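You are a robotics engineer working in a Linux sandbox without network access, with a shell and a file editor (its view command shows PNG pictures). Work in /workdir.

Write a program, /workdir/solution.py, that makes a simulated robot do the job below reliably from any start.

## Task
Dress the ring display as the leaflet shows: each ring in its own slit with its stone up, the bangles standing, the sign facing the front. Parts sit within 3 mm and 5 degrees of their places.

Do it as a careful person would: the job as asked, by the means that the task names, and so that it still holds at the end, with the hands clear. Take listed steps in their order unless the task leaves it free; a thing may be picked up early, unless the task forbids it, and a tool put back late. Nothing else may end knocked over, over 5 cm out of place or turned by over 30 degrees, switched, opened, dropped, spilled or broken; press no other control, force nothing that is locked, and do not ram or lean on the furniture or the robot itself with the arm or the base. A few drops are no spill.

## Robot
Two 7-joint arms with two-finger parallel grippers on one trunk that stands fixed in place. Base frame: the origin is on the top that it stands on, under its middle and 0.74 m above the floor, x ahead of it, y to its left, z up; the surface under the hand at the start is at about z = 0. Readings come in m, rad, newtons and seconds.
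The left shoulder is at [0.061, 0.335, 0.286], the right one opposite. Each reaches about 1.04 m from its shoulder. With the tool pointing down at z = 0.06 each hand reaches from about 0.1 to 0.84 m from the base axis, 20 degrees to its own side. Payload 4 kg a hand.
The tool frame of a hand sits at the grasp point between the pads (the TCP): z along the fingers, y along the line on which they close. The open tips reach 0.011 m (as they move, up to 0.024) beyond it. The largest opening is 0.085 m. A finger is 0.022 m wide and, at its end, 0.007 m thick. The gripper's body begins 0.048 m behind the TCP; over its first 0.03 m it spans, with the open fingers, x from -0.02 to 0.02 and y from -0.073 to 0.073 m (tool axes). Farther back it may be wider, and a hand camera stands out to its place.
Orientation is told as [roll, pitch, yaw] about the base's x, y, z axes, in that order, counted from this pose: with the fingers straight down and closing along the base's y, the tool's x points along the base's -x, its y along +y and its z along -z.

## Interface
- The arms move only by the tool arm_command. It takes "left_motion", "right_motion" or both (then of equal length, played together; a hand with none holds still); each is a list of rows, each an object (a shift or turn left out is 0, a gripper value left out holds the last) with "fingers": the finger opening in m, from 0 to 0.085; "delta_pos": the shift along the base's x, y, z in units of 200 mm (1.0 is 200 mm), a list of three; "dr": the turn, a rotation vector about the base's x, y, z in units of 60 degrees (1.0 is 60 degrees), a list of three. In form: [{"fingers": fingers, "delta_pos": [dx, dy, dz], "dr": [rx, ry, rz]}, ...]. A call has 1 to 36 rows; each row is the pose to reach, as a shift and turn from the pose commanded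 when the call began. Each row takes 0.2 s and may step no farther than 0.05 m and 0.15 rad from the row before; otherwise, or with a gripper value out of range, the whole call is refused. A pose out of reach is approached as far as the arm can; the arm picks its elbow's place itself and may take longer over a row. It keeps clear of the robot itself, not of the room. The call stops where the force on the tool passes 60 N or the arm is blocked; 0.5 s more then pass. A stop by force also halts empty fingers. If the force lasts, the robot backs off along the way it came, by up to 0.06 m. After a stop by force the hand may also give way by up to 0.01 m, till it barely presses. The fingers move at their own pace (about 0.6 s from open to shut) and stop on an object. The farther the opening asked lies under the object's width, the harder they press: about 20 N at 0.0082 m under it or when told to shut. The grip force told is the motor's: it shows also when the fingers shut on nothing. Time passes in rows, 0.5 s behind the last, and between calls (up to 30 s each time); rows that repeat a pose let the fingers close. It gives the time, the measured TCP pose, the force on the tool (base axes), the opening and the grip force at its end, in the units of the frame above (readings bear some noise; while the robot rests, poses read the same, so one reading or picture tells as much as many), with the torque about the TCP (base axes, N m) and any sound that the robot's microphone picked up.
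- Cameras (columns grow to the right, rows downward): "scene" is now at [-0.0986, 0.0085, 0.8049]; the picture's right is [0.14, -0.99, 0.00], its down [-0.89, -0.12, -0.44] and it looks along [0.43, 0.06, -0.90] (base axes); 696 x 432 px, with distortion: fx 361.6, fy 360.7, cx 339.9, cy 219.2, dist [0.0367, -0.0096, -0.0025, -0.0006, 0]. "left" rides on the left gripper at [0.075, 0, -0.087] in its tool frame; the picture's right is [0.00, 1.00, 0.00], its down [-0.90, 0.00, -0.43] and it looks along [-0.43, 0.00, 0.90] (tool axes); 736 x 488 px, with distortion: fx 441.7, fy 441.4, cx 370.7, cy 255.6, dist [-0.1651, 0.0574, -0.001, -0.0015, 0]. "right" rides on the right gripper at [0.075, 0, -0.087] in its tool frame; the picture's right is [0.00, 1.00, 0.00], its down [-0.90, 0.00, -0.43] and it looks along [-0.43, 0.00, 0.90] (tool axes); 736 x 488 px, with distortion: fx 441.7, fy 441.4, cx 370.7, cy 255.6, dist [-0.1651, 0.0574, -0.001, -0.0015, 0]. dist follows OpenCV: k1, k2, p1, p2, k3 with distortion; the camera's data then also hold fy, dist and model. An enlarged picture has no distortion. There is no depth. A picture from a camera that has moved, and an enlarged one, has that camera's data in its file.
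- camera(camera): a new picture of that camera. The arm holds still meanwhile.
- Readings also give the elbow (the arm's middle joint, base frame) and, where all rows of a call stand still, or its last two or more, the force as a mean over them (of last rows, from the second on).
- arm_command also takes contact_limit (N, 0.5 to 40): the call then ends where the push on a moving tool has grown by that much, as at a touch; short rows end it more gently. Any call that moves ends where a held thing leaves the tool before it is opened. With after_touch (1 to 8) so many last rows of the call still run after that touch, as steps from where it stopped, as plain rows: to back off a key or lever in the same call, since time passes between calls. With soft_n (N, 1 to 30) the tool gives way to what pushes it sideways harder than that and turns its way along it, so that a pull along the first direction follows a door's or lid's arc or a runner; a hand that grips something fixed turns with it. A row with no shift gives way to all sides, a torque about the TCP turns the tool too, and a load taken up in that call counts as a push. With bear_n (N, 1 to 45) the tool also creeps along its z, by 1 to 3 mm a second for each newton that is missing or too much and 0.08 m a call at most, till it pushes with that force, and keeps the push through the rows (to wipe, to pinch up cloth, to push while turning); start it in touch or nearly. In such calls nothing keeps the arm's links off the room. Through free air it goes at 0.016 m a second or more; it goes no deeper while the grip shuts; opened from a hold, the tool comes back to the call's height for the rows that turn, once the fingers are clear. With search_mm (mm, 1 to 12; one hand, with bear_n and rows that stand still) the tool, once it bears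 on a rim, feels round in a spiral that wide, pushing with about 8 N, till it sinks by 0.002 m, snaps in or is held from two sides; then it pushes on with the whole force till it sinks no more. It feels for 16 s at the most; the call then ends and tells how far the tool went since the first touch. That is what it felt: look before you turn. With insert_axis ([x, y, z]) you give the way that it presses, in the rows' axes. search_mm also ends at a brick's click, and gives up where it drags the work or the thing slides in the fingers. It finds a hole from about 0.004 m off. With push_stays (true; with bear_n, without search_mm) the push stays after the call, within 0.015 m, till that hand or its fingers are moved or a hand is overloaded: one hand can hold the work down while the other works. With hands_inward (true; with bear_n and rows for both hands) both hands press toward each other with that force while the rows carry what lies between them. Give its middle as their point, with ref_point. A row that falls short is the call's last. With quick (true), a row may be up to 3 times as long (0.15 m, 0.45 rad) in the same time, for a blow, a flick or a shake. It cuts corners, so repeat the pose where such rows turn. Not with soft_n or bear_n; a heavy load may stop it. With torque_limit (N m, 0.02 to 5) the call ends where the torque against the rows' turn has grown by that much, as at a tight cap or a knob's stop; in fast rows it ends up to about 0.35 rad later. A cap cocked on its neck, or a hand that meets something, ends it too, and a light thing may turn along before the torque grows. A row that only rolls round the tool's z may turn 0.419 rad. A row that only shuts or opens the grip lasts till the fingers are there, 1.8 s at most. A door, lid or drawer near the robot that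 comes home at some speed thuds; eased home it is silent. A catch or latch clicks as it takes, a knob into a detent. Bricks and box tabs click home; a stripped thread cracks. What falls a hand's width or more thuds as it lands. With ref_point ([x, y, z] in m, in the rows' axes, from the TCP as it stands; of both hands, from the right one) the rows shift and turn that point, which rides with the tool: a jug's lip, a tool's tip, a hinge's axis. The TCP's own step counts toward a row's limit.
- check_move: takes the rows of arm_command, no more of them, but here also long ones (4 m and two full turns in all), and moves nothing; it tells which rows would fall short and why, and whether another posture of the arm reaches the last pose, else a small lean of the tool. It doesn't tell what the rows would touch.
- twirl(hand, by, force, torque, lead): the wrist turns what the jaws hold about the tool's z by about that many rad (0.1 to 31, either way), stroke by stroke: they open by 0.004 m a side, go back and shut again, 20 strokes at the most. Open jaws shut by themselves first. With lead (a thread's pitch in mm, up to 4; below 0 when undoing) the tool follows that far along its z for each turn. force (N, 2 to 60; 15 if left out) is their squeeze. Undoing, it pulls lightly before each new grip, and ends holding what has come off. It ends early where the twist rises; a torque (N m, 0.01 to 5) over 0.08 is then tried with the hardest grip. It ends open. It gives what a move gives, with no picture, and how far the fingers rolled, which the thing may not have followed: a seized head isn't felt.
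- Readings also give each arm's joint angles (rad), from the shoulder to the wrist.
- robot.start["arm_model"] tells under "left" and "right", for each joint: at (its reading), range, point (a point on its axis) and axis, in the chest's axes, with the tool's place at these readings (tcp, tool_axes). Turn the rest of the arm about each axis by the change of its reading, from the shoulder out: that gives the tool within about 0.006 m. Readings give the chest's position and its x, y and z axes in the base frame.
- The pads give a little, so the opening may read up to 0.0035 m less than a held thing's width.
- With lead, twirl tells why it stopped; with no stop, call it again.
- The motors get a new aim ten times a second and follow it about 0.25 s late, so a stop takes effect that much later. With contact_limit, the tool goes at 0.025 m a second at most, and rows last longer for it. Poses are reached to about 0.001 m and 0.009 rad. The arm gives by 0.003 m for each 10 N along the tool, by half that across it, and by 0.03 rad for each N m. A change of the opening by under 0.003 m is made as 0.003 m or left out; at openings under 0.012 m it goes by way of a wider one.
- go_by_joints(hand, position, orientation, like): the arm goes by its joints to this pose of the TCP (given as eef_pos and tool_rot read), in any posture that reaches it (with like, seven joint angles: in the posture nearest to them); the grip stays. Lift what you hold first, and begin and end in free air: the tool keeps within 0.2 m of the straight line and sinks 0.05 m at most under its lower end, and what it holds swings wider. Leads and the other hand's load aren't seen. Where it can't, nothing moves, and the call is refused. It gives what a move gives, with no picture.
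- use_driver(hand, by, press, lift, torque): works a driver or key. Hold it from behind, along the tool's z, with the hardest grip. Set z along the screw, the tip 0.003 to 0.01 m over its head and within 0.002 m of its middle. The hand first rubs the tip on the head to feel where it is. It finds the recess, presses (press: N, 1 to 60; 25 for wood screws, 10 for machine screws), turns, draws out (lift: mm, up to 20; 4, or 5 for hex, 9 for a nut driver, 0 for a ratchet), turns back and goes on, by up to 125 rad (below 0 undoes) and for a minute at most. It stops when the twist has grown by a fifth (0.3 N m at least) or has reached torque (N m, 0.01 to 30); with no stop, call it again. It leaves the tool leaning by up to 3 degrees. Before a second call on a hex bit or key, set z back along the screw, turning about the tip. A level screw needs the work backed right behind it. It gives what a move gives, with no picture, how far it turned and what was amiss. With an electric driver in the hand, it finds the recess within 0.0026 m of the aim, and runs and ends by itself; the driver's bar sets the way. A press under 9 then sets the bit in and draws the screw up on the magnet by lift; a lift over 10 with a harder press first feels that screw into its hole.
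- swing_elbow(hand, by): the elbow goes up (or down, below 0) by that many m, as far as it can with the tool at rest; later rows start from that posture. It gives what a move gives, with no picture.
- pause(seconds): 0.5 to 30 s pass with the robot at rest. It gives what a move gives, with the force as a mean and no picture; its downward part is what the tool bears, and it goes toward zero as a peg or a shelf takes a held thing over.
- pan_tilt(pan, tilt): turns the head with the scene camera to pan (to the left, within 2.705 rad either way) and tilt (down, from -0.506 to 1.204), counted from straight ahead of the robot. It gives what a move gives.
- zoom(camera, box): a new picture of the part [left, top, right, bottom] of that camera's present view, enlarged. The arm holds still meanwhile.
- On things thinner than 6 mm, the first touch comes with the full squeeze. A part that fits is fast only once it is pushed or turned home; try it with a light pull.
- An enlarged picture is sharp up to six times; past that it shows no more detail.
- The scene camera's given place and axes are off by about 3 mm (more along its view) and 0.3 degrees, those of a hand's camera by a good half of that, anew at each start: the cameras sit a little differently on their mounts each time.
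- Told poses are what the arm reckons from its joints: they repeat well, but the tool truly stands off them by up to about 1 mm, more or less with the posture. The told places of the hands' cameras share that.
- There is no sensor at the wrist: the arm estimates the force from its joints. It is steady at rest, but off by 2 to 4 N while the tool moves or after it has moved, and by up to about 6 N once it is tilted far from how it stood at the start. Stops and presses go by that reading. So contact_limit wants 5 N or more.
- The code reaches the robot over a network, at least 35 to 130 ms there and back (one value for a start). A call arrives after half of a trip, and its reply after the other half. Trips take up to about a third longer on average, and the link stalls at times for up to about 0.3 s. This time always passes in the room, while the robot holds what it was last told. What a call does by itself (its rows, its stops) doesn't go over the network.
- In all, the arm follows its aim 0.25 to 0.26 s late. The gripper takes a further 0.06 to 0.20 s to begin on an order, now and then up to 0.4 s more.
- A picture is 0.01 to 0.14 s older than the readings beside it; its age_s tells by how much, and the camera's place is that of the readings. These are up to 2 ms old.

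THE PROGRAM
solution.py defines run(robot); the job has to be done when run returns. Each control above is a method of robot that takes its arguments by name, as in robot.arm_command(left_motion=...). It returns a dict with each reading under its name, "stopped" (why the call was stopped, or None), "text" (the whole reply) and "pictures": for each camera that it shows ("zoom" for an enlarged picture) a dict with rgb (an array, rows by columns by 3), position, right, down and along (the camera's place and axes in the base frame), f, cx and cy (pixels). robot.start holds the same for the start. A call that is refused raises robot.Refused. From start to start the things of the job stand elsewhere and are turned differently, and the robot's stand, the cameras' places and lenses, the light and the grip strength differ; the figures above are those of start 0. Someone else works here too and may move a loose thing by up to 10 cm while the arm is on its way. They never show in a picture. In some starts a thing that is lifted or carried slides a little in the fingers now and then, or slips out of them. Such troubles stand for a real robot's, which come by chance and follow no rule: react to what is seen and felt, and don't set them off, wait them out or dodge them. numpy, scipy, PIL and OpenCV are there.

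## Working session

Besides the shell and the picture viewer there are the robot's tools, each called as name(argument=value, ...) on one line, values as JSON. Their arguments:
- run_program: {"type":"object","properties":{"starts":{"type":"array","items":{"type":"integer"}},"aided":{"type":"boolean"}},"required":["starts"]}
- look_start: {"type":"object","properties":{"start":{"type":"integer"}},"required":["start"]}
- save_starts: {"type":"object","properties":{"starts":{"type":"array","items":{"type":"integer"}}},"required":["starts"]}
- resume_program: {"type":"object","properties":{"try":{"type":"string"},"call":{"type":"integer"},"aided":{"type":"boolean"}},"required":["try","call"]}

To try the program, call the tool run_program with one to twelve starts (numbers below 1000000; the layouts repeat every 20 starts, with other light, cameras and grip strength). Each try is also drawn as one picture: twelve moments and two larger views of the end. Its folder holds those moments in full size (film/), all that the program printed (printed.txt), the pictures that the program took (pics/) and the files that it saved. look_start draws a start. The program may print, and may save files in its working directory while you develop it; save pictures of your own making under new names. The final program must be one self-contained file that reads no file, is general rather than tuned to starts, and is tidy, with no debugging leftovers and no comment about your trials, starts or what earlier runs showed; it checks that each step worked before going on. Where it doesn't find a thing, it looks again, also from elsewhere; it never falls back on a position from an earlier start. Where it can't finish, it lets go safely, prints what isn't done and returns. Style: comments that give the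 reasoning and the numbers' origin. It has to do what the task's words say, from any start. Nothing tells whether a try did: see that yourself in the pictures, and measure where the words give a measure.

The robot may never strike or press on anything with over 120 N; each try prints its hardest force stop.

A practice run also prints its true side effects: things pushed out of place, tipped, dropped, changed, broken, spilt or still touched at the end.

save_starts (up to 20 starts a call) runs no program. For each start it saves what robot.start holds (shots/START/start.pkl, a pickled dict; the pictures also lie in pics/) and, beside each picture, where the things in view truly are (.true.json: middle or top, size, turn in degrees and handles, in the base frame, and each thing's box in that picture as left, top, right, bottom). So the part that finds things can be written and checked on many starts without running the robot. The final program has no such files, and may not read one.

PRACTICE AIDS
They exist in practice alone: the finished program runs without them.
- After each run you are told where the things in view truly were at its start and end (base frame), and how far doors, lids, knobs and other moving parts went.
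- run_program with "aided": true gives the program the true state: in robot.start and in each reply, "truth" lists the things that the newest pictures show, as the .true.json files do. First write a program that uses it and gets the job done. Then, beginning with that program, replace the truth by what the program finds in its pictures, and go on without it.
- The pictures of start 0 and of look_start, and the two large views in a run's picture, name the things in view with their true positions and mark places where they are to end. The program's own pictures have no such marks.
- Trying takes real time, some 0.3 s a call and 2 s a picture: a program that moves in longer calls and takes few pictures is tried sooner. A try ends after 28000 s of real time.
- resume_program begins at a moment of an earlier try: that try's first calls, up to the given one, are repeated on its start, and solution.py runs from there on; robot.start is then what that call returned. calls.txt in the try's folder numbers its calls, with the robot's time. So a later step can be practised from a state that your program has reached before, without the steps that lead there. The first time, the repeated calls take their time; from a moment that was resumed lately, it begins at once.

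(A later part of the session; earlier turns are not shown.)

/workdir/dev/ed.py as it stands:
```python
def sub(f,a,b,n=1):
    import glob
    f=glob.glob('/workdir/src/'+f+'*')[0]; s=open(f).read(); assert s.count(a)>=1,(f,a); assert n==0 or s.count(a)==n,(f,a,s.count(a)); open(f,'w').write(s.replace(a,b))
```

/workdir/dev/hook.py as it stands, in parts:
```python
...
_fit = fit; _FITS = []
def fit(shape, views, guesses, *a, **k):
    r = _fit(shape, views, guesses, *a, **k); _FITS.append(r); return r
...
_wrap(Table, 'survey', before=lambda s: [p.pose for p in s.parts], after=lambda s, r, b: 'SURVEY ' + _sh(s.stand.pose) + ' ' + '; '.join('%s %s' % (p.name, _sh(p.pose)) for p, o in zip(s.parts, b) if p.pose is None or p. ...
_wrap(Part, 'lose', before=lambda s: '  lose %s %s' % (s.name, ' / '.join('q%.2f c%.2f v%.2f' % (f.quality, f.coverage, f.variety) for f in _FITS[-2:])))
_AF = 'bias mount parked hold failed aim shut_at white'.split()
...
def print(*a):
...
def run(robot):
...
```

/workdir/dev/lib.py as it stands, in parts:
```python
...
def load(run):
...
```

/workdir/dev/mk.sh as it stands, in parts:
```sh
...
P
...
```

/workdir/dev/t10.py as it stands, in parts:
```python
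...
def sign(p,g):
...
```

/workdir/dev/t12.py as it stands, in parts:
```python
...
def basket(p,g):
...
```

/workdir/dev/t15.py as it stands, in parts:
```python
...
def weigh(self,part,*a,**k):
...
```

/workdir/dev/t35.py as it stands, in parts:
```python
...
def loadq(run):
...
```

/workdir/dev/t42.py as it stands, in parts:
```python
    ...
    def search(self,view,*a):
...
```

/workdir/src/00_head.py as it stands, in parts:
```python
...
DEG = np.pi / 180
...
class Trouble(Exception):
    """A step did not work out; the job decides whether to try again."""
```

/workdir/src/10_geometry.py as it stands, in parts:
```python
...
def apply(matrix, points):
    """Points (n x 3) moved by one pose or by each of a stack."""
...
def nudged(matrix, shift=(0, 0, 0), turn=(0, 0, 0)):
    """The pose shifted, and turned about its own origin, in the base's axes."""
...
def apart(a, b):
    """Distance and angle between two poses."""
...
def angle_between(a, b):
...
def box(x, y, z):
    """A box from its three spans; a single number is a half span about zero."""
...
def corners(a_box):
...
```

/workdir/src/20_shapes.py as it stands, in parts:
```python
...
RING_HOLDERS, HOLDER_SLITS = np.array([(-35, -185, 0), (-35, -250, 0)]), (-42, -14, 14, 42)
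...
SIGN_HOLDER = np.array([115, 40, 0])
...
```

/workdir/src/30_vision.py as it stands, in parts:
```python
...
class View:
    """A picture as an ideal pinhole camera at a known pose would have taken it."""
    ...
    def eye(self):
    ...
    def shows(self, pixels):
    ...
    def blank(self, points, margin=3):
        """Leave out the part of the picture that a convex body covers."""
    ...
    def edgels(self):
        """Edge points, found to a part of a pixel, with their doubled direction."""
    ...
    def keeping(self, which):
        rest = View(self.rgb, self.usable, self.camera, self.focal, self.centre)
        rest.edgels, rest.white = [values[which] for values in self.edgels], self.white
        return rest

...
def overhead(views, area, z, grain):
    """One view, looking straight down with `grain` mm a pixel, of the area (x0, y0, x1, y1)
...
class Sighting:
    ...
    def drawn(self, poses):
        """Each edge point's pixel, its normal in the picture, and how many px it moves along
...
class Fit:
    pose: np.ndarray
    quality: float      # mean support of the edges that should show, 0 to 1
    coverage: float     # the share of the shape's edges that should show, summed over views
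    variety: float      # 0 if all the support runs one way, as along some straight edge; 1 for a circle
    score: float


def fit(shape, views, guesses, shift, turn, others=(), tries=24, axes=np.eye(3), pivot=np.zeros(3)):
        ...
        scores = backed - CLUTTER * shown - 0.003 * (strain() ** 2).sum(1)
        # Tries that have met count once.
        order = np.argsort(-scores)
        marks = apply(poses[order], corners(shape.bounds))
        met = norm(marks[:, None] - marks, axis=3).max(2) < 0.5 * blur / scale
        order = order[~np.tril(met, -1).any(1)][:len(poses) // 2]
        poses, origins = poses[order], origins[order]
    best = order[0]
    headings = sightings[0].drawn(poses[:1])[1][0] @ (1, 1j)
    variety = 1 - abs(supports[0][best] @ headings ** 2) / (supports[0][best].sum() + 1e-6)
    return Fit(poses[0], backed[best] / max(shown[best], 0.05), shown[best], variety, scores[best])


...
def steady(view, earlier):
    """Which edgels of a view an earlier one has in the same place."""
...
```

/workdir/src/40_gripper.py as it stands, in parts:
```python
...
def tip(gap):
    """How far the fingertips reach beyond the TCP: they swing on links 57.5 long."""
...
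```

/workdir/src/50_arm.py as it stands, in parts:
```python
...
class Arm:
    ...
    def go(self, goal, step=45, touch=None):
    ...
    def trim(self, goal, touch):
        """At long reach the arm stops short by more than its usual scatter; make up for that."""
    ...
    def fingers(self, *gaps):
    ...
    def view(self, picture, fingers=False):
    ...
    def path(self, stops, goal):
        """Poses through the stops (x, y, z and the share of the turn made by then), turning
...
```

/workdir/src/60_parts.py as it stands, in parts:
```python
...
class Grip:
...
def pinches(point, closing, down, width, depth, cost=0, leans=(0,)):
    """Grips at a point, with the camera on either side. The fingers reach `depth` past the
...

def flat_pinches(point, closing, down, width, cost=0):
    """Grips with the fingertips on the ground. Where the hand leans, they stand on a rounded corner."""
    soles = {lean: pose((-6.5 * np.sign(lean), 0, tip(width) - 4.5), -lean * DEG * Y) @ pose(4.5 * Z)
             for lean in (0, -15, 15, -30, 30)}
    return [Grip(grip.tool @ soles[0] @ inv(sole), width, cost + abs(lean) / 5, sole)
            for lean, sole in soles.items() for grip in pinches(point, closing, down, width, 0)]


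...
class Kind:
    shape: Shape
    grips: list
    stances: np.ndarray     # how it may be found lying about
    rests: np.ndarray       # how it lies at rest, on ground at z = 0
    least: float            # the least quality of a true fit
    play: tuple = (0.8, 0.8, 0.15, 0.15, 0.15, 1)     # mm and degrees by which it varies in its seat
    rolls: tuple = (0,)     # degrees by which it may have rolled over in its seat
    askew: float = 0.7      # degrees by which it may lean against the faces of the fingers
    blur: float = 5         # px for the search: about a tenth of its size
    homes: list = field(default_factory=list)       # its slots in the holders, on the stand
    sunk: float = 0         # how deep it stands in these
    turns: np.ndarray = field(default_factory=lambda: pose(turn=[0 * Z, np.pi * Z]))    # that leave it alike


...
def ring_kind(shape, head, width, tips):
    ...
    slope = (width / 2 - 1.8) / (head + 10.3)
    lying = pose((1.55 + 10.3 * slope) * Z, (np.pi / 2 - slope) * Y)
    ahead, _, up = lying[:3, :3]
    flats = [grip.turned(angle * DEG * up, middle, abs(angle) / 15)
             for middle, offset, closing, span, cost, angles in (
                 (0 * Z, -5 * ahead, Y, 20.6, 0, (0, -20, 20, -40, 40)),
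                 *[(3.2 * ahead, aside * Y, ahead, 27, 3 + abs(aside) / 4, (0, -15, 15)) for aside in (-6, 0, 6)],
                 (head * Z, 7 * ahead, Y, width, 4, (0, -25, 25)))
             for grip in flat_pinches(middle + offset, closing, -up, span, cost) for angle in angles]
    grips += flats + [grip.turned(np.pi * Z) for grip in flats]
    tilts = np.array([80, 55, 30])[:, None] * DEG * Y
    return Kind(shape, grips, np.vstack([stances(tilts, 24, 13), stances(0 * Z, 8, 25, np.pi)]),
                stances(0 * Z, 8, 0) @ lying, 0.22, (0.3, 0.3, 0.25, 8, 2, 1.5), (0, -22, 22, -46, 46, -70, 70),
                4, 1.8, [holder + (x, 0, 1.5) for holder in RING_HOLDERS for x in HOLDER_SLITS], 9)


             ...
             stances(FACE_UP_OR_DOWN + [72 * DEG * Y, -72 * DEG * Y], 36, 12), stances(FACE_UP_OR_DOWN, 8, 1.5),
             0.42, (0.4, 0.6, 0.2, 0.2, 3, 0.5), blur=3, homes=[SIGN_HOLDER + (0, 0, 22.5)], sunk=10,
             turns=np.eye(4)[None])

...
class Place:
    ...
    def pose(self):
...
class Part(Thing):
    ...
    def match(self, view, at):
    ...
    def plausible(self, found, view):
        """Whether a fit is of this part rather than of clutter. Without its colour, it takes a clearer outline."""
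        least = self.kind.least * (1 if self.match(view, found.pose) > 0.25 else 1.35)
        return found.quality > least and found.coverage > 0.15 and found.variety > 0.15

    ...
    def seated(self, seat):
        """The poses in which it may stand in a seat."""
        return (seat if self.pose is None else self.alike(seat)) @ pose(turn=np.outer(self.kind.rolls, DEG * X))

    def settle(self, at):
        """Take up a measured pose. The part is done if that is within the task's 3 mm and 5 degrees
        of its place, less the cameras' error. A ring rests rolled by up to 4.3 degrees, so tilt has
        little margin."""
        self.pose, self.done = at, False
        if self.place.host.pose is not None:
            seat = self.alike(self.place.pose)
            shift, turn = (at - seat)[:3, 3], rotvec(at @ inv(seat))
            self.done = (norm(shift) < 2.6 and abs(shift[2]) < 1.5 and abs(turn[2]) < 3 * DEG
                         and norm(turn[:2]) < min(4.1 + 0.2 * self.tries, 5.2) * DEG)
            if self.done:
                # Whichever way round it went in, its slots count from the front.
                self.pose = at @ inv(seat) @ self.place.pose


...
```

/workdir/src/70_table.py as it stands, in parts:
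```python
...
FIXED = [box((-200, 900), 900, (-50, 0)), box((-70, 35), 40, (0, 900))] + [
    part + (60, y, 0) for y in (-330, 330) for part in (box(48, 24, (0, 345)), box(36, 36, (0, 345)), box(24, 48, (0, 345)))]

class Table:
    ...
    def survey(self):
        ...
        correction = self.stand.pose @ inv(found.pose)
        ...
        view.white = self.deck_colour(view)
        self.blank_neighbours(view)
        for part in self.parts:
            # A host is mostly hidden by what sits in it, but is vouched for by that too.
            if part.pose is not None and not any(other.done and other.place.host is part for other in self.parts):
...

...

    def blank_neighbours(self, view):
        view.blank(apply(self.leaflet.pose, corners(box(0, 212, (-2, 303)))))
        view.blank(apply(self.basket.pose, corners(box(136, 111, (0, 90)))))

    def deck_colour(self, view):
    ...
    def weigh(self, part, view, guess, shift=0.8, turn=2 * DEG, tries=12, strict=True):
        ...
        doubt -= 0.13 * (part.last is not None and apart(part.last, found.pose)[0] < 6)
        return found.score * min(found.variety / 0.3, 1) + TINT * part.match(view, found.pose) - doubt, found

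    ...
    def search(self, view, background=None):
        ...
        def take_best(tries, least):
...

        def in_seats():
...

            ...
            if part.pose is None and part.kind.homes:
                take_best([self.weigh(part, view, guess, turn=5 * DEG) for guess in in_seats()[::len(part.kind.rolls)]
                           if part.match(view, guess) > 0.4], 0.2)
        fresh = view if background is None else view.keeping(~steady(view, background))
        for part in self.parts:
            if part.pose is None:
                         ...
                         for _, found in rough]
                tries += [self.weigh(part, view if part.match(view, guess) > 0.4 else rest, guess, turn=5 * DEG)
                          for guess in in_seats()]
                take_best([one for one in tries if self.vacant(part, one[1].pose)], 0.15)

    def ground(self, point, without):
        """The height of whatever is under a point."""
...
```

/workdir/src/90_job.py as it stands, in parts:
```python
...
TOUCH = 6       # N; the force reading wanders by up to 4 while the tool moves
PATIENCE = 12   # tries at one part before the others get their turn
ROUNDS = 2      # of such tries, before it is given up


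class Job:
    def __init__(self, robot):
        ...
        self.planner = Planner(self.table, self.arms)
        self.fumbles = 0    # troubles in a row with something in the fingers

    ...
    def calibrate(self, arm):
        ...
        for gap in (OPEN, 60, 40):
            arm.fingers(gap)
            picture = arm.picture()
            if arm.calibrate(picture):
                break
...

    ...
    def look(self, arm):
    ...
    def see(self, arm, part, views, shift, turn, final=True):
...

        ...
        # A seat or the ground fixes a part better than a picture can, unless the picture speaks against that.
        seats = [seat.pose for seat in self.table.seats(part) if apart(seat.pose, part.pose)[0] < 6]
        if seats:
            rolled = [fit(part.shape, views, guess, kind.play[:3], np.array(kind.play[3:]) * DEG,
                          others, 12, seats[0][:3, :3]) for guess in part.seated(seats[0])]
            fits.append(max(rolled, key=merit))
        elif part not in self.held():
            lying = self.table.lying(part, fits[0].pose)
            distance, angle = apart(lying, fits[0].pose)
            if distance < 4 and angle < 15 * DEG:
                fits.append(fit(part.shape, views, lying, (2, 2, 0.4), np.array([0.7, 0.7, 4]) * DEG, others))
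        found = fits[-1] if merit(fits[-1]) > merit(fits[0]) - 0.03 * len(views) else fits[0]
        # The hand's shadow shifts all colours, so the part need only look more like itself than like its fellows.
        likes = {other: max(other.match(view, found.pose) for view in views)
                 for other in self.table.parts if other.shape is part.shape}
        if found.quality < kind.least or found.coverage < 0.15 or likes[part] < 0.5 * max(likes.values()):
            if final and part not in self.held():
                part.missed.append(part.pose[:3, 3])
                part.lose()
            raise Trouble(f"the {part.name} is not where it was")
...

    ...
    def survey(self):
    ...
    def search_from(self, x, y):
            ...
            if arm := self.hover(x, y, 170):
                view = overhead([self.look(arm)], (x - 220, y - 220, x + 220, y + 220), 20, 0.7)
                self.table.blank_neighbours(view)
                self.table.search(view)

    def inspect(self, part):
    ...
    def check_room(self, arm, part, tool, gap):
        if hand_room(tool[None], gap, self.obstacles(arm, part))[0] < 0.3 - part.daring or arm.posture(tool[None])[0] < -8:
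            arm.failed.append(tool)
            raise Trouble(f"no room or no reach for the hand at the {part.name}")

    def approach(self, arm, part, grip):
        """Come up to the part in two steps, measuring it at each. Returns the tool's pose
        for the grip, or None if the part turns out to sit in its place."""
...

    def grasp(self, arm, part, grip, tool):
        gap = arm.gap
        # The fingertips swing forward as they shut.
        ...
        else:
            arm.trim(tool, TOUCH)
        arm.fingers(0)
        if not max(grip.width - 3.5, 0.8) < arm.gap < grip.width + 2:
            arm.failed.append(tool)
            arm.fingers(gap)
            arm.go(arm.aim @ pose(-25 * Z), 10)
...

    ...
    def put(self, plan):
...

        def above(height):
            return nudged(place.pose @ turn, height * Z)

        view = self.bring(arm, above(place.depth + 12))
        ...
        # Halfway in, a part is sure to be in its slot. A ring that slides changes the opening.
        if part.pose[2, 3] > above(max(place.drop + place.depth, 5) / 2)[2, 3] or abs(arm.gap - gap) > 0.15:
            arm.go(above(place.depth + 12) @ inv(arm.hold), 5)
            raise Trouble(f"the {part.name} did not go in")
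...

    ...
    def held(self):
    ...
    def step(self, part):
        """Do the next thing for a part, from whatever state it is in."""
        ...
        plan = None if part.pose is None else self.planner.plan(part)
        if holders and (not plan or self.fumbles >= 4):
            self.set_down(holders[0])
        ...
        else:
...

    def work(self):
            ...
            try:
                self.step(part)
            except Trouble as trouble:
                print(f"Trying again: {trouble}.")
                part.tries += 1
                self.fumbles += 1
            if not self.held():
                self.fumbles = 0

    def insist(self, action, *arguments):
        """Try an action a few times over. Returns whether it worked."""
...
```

```bash
cd /workdir; python3 - <<'E'
import sys; sys.path.insert(0,'dev')
from ed import sub
# evenness
sub('30','''    variety: float      # 0 if all the support runs one way, as along some straight edge; 1 for a circle
''','''    evenness: float     # 1 if the support is spread all round; 0 if it is that of some straight edge or corner
''')
sub('30','''    headings = sightings[0].drawn(poses[:1])[1][0] @ (1, 1j)
    variety = 1 - abs(supports[0][best] @ headings ** 2) / (supports[0][best].sum() + 1e-6)
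    return Fit(poses[0], backed[best] / max(shown[best], 0.05), shown[best], variety, scores[best])
''','''    even = max(evenness(sighting, poses[0], support[best], sighting.seen[best])
               for sighting, support in zip(sightings, supports))
    return Fit(poses[0], backed[best] / max(shown[best], 0.05), shown[best], even, scores[best])
''')
sub('30','''def fit(shape, views,''','''def evenness(sighting, at, support, seen):
    if not support.any():
        return 0
    pixels, normals = (values[0] @ (1, 1j) for values in sighting.drawn(at[None])[:2])
    # Support along one line gives 1 for the first; that along two sides of a square, 0.6 for the second.
    one_way = abs(np.average(normals ** 2, weights=support))
    one_side = abs(np.average(pixels, weights=support) - pixels[seen].mean()) / (pixels[seen].std() + 1e-6)
    return np.clip(min(1 - one_way, 0.65 - one_side) / 0.3, 0, 1)


def fit(shape, views,''')
sub('60','found.coverage > 0.15 and found.variety > 0.15','found.coverage > 0.15 and found.evenness > 0.5')
sub('70','found.score * min(found.variety / 0.3, 1) +','found.score * found.evenness +')
# blanking only for the open search
sub('70','''        self.blank_neighbours(view)
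        for part in self.parts:
            # A host''','''        for part in self.parts:
            # A host''')
sub('70','''    def blank_neighbours(self, view):
        view.blank(apply(self.leaflet.pose, corners(box(0, 212, (-2, 303)))))
        view.blank(apply(self.basket.pose, corners(box(136, 111, (0, 90)))))
''','''    def without_neighbours(self, view):
        """The view less the leaflet and the basket, whose pictures and folds could pass for anything."""
        rest = replace_usable(view)
        rest.blank(apply(self.leaflet.pose, corners(box(0, 212, (-2, 303)))))
        rest.blank(apply(self.basket.pose, corners(box(136, 111, (0, 90)))))
        return rest.keeping(rest.shows(rest.edgels[0]))
'''.replace('replace_usable(view)','view.keeping(...)'))
sub('30','rest = View(self.rgb, self.usable, self.camera','rest = View(self.rgb, self.usable.copy(), self.camera')
sub('70','''        fresh = view if background is None else view.keeping(~steady(view, background))
''','''        fresh = self.without_neighbours(view if background is None else view.keeping(~steady(view, background)))
''')
sub('70','''                tries += [self.weigh(part, view if part.match(view, guess) > 0.4 else rest, guess, turn=5 * DEG)
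''','''                tries += [self.weigh(part, view if part.match(view, guess) > 0.4 else rest, guess, turn=5 * DEG)
''')
sub('90','''                view = overhead([self.look(arm)], (x - 220, y - 220, x + 220, y + 220), 20, 0.7)
                self.table.blank_neighbours(view)
                self.table.search(view)
''','''                self.table.search(overhead([self.look(arm)], (x - 220, y - 220, x + 220, y + 220), 20, 0.7))
''')
# colour only in seats
sub('90','''        # The hand's shadow shifts all colours, so the part need only look more like itself than like its fellows.
        likes = {other: max(other.match(view, found.pose) for view in views)
                 for other in self.table.parts if other.shape is part.shape}
        if found.quality < kind.least or found.coverage < 0.15 or likes[part] < 0.5 * max(likes.values()):
''','''        # The hand's shadow shifts all colours, so the part need only look more like itself than like its
        # fellows. A ring that lies about may well hide its stone.
        likes = {other: max(other.match(view, found.pose) for view in views)
                 for other in self.table.parts if other.shape is part.shape}
        mistaken = seats and likes[part] < 0.5 * max(likes.values())
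        if mistaken or found.quality < kind.least or found.coverage < 0.15 or found.evenness < 0.2:
''')
# tilts in the seat
sub('60','''    rolls: tuple = (0,)     # degrees by which it may have rolled over in its seat
''','''    sways: np.ndarray = field(default_factory=lambda: np.eye(4)[None])      # how it may have tipped in its seat
    tilt: float = 4.1       # degrees of tilt that pass at the first try
''')
sub('60','''0.22, (0.3, 0.3, 0.25, 8, 2, 1.5), (0, -22, 22, -46, 46, -70, 70),
                4, 1.8, [holder + (x, 0, 1.5) for holder in RING_HOLDERS for x in HOLDER_SLITS], 9)''','''0.22, (0.3, 0.3, 0.25, 8, 2, 1.5),
                sways=pose(turn=np.outer((0, -22, 22, -46, 46, -70, 70), DEG * X)), askew=4, blur=1.8,
                homes=[holder + (x, 0, 1.5) for holder in RING_HOLDERS for x in HOLDER_SLITS], sunk=9)''')
sub('60','''             0.42, (0.4, 0.6, 0.2, 0.2, 3, 0.5), blur=3, homes=[SIGN_HOLDER + (0, 0, 22.5)], sunk=10,
             turns=np.eye(4)[None])''','''             0.42, (0.8, 0.6, 0.2, 0.2, 1.5, 0.5),
             # Its slot lets it lean by up to 6 degrees.
             sways=pose(-32 * Z, np.outer((0, -4.5, 4.5), DEG * Y)) @ pose(32 * Z), tilt=3, askew=0.4, blur=3,
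             homes=[SIGN_HOLDER + (0, 0, 22.5)], sunk=10, turns=np.eye(4)[None])''')
sub('60',''' @ pose(turn=np.outer(self.kind.rolls, DEG * X))''',''' @ self.kind.sways''')
sub('60','''                         and norm(turn[:2]) < min(4.1 + 0.2 * self.tries, 5.2) * DEG)
            if self.done:
                # Whichever way round it went in, its slots count from the front.
                self.pose = at @ inv(seat) @ self.place.pose
''','''                         and norm(turn[:2]) < min(self.kind.tilt + 0.2 * self.tries, 5.2) * DEG)
            if self.done and not self.kind.homes:
                # A host lies level in its place. Whichever way round it went in, its slots count from the front.
                self.pose = nudged(self.place.pose, shift * (1, 1, 0), turn * Z)
''')
sub('70','''                take_best([self.weigh(part, view, guess, turn=5 * DEG) for guess in in_seats()[::len(part.kind.rolls)]
                           if part.match(view, guess) > 0.4], 0.2)''','''                take_best([self.weigh(part, view, guess, turn=5 * DEG) for guess in in_seats()
                           if guess[2, 2] > 0.99 and part.match(view, guess) > 0.4], 0.2)''')
sub('90','''if apart(seat.pose, part.pose)[0] < 6]''','''if apart(seat.pose, part.pose)[0] < 7]''')
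# flat grips
sub('60','''def flat_pinches(point, closing, down, width, cost=0):
    """Grips with the fingertips on the ground. Where the hand leans, they stand on a rounded corner."""
    soles = {lean: pose((-6.5 * np.sign(lean), 0, tip(width) - 4.5), -lean * DEG * Y) @ pose(4.5 * Z)
             for lean in (0, -15, 15, -30, 30)}
    return [Grip(grip.tool @ soles[0] @ inv(sole), width, cost + abs(lean) / 5, sole)
            for lean, sole in soles.items() for grip in pinches(point, closing, down, width, 0)]
''','''def flat_pinches(point, closing, down, width, cost=0, aside=0):
    """Grips with the fingertips on the ground, their middles `aside` of the point. Where the hand
    leans, they stand on a rounded corner, and only that is low enough to take the part."""
    soles = {lean: pose((-7.5 * np.sign(lean), 0, tip(width) - 3.5), -lean * DEG * Y) @ pose(3.5 * Z)
             for lean in (0, -15, 15, -30, 30)}
    return [Grip(grip.tool @ soles[0] @ inv(sole), width, cost + abs(lean) / 5, sole)
            for lean, sole in soles.items() for grip in pinches(point + aside * (not lean), closing, down, width, 0)]
''')
sub('60','flat_pinches(middle + offset, closing, -up, span, cost)','flat_pinches(middle, closing, -up, span, cost, offset)')
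sub('70','(box(48, 24, (0, 345)), box(36, 36, (0, 345)), box(24, 48, (0, 345)))]','(box(53, 27, (0, 345)), box(40, 40, (0, 345)), box(27, 53, (0, 345)))]')
sub('90','''            arm.trim(tool, TOUCH)
        arm.fingers(0)
''','''            arm.trim(tool, TOUCH)
            if apart(tool, arm.pose)[0] > 1.8 + 0.3 * part.tries:
                self.give_up_grip(arm, tool, f"the hand does not get to the {part.name}")
        arm.fingers(0)
''')
sub('90','''            arm.failed.append(tool)
            arm.go(arm.aim @ pose(-25 * Z), 10)
            raise Trouble(f"the fingers met something on their way to the {part.name}")
''','''            self.give_up_grip(arm, tool, f"the fingers met something on their way to the {part.name}")
''')
sub('90','''            arm.failed.append(tool)
            arm.fingers(gap)
            arm.go(arm.aim @ pose(-25 * Z), 10)
            raise Trouble(f"the fingers did not shut on the {part.name} as they should")
''','''            arm.fingers(gap)
            self.give_up_grip(arm, tool, f"the fingers did not shut on the {part.name} as they should")
''')
sub('90','''    def grasp(self, arm, part, grip, tool):
''','''    def give_up_grip(self, arm, tool, why):
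        arm.failed.append(tool)
        arm.go(arm.aim @ pose(-25 * Z), 10)
        raise Trouble(why)

    def grasp(self, arm, part, grip, tool):
''')
# dithering
sub('90','''ROUNDS = 2      # of such tries, before it is given up
''','''ROUNDS = 2      # of such tries, before it is given up
# The slots leave about 0.6 mm a side, so a part that misses is tried again that much aside.
ASIDE = ((0, 0), (0, 0), (0.6, 0), (-0.6, 0), (0, 0.7), (0, -0.7))
''')
sub('90','''        self.fumbles = 0    # troubles in a row with something in the fingers''','''        self.fumbles = 0    # steps that have not rid the fingers of what they hold''')
sub('90','''        def above(height):
            return nudged(place.pose @ turn, height * Z)
''','''        def above(height):
            return nudged(place.pose @ turn, (*ASIDE[self.fumbles], height))
''')
sub('90','''        if part.pose[2, 3] > above(max(place.drop + place.depth, 5) / 2)[2, 3] or abs(arm.gap - gap) > 0.15:
''','''        slid = part.sort == "ring" and abs(arm.gap - gap) > 0.15
        if slid or part.pose[2, 3] > above(max(place.drop + place.depth, 5) / 2)[2, 3]:
''')
sub('90','self.fumbles >= 4):','self.fumbles >= len(ASIDE)):')
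sub('90','''            try:
                self.step(part)
            except Trouble as trouble:
                print(f"Trying again: {trouble}.")
                part.tries += 1
                self.fumbles += 1
            if not self.held():
                self.fumbles = 0
''','''            was_held = bool(self.held())
            try:
                self.step(part)
            except Trouble as trouble:
                print(f"Trying again: {trouble}.")
                part.tries += 1
            self.fumbles = self.fumbles + 1 if was_held and self.held() else 0
''')
E
sed -i 's/f\.variety/f.evenness/g' dev/hook.py dev/t42.py; grep -l variety dev/*.py; cat dev/t15.py; cd dev;  python3 t42.py 025_start46 21 | tail -8; python3 t42.py 025_start47 20 | tail -8
```

```text
from lib import *
def fake(s):
    L=load(f'010_start{s}'); Zs=[r for n,k,r in L if n=='zoom']; sc=[r for n,k,r in L if n=='camera' and k['camera']=='scene'][0]; q=Zs[1:]+Zs[:1]
    return types.SimpleNamespace(pan_tilt=lambda **k:0,camera=lambda **k:sc,zoom=lambda **k:q.pop(0))
w=Table.weigh; log={}
def weigh(self,part,*a,**k):
    r=w(self,part,*a,**k); log.setdefault(part,[]).append((r[0],r[1].pose)); return r
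Table.weigh=weigh
for s in map(int,sys.argv[1:]) if sys.argv[1:] else SH:
    t=time.time(); T=Table(fake(s)); T.survey(); tr=json.load(open(f'/workdir/shots/{s%20}/pics/000_scene.true.json'))['things']
    print(s,show(T.stand.pose),'t %.1f'%(time.time()-t)); R=[]
    for p in T.parts:
        if p.pose is None: R.append(p.name+' LOST'); continue
        key={'frame':'frame','pad':'ring pad','block':'block','sign':'sign'}.get(p.name,p.name.split()[0]+' ')
        c=apply(p.pose,p.shape.bounds.mean(0)[None])[0]; b=min([x for x in tr if key in x['name'] and(key!='red ' or x['name'][:3]=='red')] or [dict(centre=c/1000,tilt=-1)],key=lambda x:norm(np.array(x['centre'])*1000-c))
        ev=max(e for e,P in log[p] if norm(P[:3,3]-p.pose[:3,3])<8); alt=max([e for e,P in log[p] if all(norm(P[:3,3]-q.pose[:3,3])>8 for q in T.parts if q.pose is not None and (q is p or q.name==p.name))]+[-1])
        R.append('%s %s tilt %.0f/%d ev %.2f/%.2f'%(p.name,(c-np.array(b['centre'])*1000).round().astype(int),angle_between(p.pose[:3,2],Z)/DEG,b['tilt'],ev,alt))
    print('   ','; '.join(R))
    for p in T.parts:
        if p.pose is None:
            for e,P in log[p]: print('%.2f'%e,show(P),T.vacant(p,P))
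            print([x for x in tr if 'pad' in x['name']])
   0.17 q0.29 c0.89 v1.00 m0.77 [ 310. -310.   20.  -10.    7.   17.]
block [ 318.71 -311.77   20.8     0.14   -0.1    21.47]
   0.63 q0.73 c0.88 v1.00 m1.00 [ 319. -312.   21.    0.   -0.   21.]
   0.62 q0.71 c0.89 v1.00 m1.00 [ 319. -312.   20.    0.   -0.   22.]
   0.61 q0.74 c0.84 v1.00 m1.00 [ 319. -312.   20.   -0.   -0.   21.]
   0.56 q0.71 c0.91 v1.00 m1.00 [ 317. -310.   24.    0.    0.   21.]
   0.26 q0.33 c0.85 v1.00 m0.94 [ 298. -321.   20.   -1.    2.   21.]
   0.24 q0.32 c0.88 v1.00 m0.94 [ 298. -321.   20.   -1.    2.   21.]
   0.15 q0.27 c0.87 v1.00 m0.74 [ 318. -303.   16.   10.    3.  172.]
block [ 319.89 -309.07   21.13    0.11   -0.54  174.22]
   0.61 q0.70 c0.91 v1.00 m1.00 [ 320. -309.   21.    0.   -1.  174.]
   0.61 q0.70 c0.89 v1.00 m1.00 [ 320. -309.   21.    0.   -1.  174.]
   0.60 q0.71 c0.85 v1.00 m1.00 [ 321. -310.   20.   -0.   -0.  174.]
   0.54 q0.69 c0.91 v1.00 m1.00 [ 318. -308.   25.    1.   -0.  174.]
   0.24 q0.30 c0.85 v1.00 m0.99 [ 344. -312.   19.   -0.    3.   -6.]
   0.23 q0.30 c0.91 v1.00 m1.00 [ 293. -304.   27.   -5.   -1.  175.]
```

```bash
cd /workdir; python3 - <<'E'
import sys; sys.path.insert(0,'dev')
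from ed import sub
sub('90','''        # The hand's shadow shifts all colours, so the part need only look more like itself than like its
        # fellows. A ring that lies about may well hide its stone.
        likes = {other: max(other.match(view, found.pose) for view in views)
                 for other in self.table.parts if other.shape is part.shape}
        mistaken = seats and likes[part] < 0.5 * max(likes.values())
        if mistaken or found.quality < kind.least or found.coverage < 0.15 or found.evenness < 0.2:
''','''        if seats:
            # The hand's shadow shifts all colours, so the part need only look more like itself than like its fellows.
            likes = {other: max(other.match(view, found.pose) for view in views)
                     for other in self.table.parts if other.shape is part.shape}
            mistaken = likes[part] < 0.5 * max(likes.values())
        else:
            mistaken = found.evenness < 0.3
        if mistaken or found.quality < kind.least or found.coverage < 0.15:
''')
E
cat > dev/t44.py <<'E'
from t42 import *
# first surveys of logged runs against the truth
def head(run,n=30):
    f=open(glob.glob(f'/workdir/runs/{run}/log.pkl*')[0],'rb'); L=[pickle.load(f) for _ in range(n)]
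    for nm,k,r in L[1:]:
        if isinstance(r,dict):
            for p in r['pictures'].values(): p['rgb']=cv2.imdecode(p['rgb'],1)
    return L
def one(run):
    L=head(run); i=[j for j,x in enumerate(L) if x[0]=='pan_tilt'][0]; q=[r for n,k,r in L[i+1:i+12] if n in('camera','zoom')]; tr=q[0].get('truth')
    T=Table(types.SimpleNamespace(pan_tilt=lambda **k:0,camera=lambda **k:q.pop(0),zoom=lambda **k:q.pop(0))); t=time.time(); T.survey(); R=[]
    if not tr: tr=json.load(open(f'/workdir/shots/{int(run.split("start")[1])%20}/pics/000_scene.true.json'))
    tr=tr['things'] if isinstance(tr,dict) else tr; D=[]
    for p in T.parts:
        if p.pose is None: R.append(p.name+' LOST'); continue
        key={'frame':'frame','pad':'ring pad','block':'block','sign':'sign'}.get(p.name,p.name.split()[0]+' ')
        c=apply(p.pose,p.shape.bounds.mean(0)[None])[0]; b=min([x for x in tr if key in x['name'] and(key!='red ' or x['name'][:3]=='red')] or [dict(centre=c/1000,tilt=-1)],key=lambda x:norm(np.array(x['centre'])*1000-c))
        D.append((p,c-np.array(b['centre'])*1000,b['tilt']))
    m=np.median([d for p,d,t in D],0)
    for p,d,tl in D:
        a=angle_between(p.pose[:3,2],Z)/DEG
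        if norm(d-m)>3.5 or (abs(a-tl)>5 and 'bangle' not in p.name) or p.name=='sign': R.append('%s %s tilt %.0f/%d'%(p.name,(d-m).round().astype(int),a,tl))
    return '%s %s t%.0f %s'%(run,m.round(1),time.time()-t,'; '.join(R))
if __name__=='__main__':
    import multiprocessing as mp
    runs=[r.split('/')[-1] for a in sys.argv[1:] for r in sorted(glob.glob('/workdir/runs/'+a+'*'))]
    with mp.Pool(4) as P:
        for s in P.imap(one,runs): print(s,flush=True)
E
nproc; cd dev; OMP_NUM_THREADS=1 python3 t44.py 022 024 025; python3 t15.py | grep -o -E "^[0-9]+ |[a-z ]+LOST|sign[^;]*"
```

```text
2
022_start0 [ 4.3  1.1 -0.6] t38 sign [0 0 0] tilt 3/3
022_start21 [ 9.5 -7.4 -0.6] t38 orange ring [-10   7   1] tilt 1/-1; pearl ring [-10   7   1] tilt 1/-1; black ring [-10   7   1] tilt 4/-1; purple ring [-10   7   1] tilt 2/-1; sign [0 0 0] tilt 3/3
24 
sign [ 4 -2 -1] tilt 2/3 ev 0.50/-1.00
25 
sign [ 1  1 -1] tilt 3/3 ev 0.47/-1.00
29 
sign [4 4 0] tilt 2/3 ev 0.50/-1.00
31 
sign [-2  4 -1] tilt 3/3 ev 0.49/-1.00
34 
sign [ 2 -1 -1] tilt 3/4 ev 0.46/-1.00
38 
sign [ 2  1 -1] tilt 3/3 ev 0.49/-1.00multiprocessing.pool.RemoteTraceback: 
"""
Traceback (most recent call last):
  File "/workdir/dev/t44.py", line 18, in one
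    D.append((p,c-np.array(b['centre'])*1000,b['tilt']))
                                             ~^^^^^^^^
KeyError: 'tilt'
"""

The above exception was the direct cause of the following exception:

Traceback (most recent call last):
  File "/workdir/dev/t44.py", line 28, in <module>
    for s in P.imap(one,runs): print(s,flush=True)
             ~~~~~~^^^^^^^^^^
KeyError: 'tilt'
```

```bash
cd /workdir/dev; sed -i "s/b\['tilt'\]/b.get('tilt',0)/; s/Pool(4)/Pool(2)/" t44.py; OMP_NUM_THREADS=1 python3 t44.py 024 025; cd ..; dev/mk.sh -
```

```text
024_start40 [ 3.8 -0.5 -0.6] t17 pad [-4  0  0] tilt 1/0; sign [-1  0  0] tilt 3/3
024_start41 [-6.9  4.7 -0.8] t18 sign [0 0 0] tilt 3/3
024_start42 [-2.   1.  -0.1] t17 sign [ 0  0 -1] tilt 3/3
025_start43 [-5.6  0.8 -0.5] t17 orange ring [ 6 -1  0] tilt 1/-1; red ring [ 6 -1  0] tilt 3/-1; pearl ring [ 6 -1  0] tilt 4/-1; purple ring [ 6 -1  0] tilt 2/-1; green ring [ 6 -1  0] tilt 2/-1; sign [ 0  0 -1] tilt 3/3
025_start44 [-3.5  3.6 -0.6] t23 sign [ 2 -1  0] tilt 3/3
025_start45 [-6.4 -1.9 -0.4] t22 pink ring [6 2 0] tilt 6/-1; pearl ring [6 2 0] tilt 2/-1; black ring [6 2 0] tilt 2/-1; sign [ 1 -1  0] tilt 3/3
025_start46 [ 3.2  3.3 -0.3] t17 sign [0 0 0] tilt 3/3
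025_start47 [ 0.8  2.9 -0.6] t17 sign [ 0  0 -1] tilt 2/3
025_start48 [ 1.3  0.5 -0.4] t17 sign [1 0 0] tilt 3/3
025_start49 [ 3.7  5.4 -0.4] t16 sign [1 0 0] tilt 3/3
025_start54 [ 1.  -0.8 -0.5] t20 green ring [-1  1  0] tilt 37/-1; sign [1 0 0] tilt 3/4
2048 solution.py
```

```bash
cd /workdir; python3 - <<'E'
import sys; sys.path.insert(0,'dev')
from ed import sub
sub('60','''             # Its slot lets it lean by up to 6 degrees.
''','''             # It stands free up to 2.3 degrees. Once it leans on its slot, it creeps on to 6.
''')
sub('60','tilt=3, askew=0.4','tilt=2.2, askew=0.4')
E
dev/mk.sh -; cd dev; cat t41.py; python3 - <<'E'
from t35 import *
for run in ['025_start43','025_start45','025_start49','025_start48']:
    L=loadq(run); out=[]
    for n,k,r in L[1:]:
        if n=='camera' and isinstance(r,dict) and r.get('truth'):
            tr=r['truth']; tr=tr['things'] if isinstance(tr,dict) else tr
            for x in tr:
                if 'sign' in x['name'] and 'holder' not in x['name'] and 'socket' not in x['name']:
                    o=(x['name'],round(x['centre'][0]*1000),x.get('tilt',0))
                    if not out or out[-1][1]!=o: out.append((round(r['time']) if 'time' in r else 0,o))
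    print(run,[(t,)+o[1:] for t,o in out])
E
```

```text
2048 solution.py
from t35 import *
for run in sys.argv[1:]:
    L=loadq(run); hist={}
    for i,(n,k,r) in enumerate(L):
        if isinstance(r,dict) and r.get('truth'):
            tr=r['truth']; tr=tr['things'] if isinstance(tr,dict) else tr
            for x in tr:
                if ' ring' in x['name'] and 'pad' not in x['name'] and 'holder' not in x['name'] and abs(x['centre'][2]-.046)<.003:
                    h=hist.setdefault((x['name'],round(x['centre'][1]*20)),[])
                    if not h or h[-1][1]!=x['tilt']: h.append((round(r.get('time',0)),x['tilt']))
    print(run)
    for k,h in hist.items(): print(' ',k[0],h)
print([x for x in tr if 'bangle' in x['name'] or 'deck' in x['name'] or 'pearl' in x['name']]); print([x['name'] for x in tr])
025_start43 [(0, 385, 3), (0, 385, 4), (0, 386, 4), (0, 386, 5), (0, 325, 0), (0, 320, 0), (0, 321, 1)]
025_start45 [(0, 385, 3), (0, 385, 4), (0, 386, 4), (0, 386, 5), (0, 324, 0), (0, 319, 0), (0, 325, 1), (0, 319, 1), (0, 318, 3)]
025_start49 [(0, 335, 3), (0, 335, 4), (0, 336, 4), (0, 336, 5), (0, 264, 0), (0, 269, 0), (0, 268, 3)]
025_start48 [(0, 385, 3), (0, 385, 4), (0, 386, 4), (0, 386, 5), (0, 315, 0), (0, 320, 0), (0, 321, 2)]
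```

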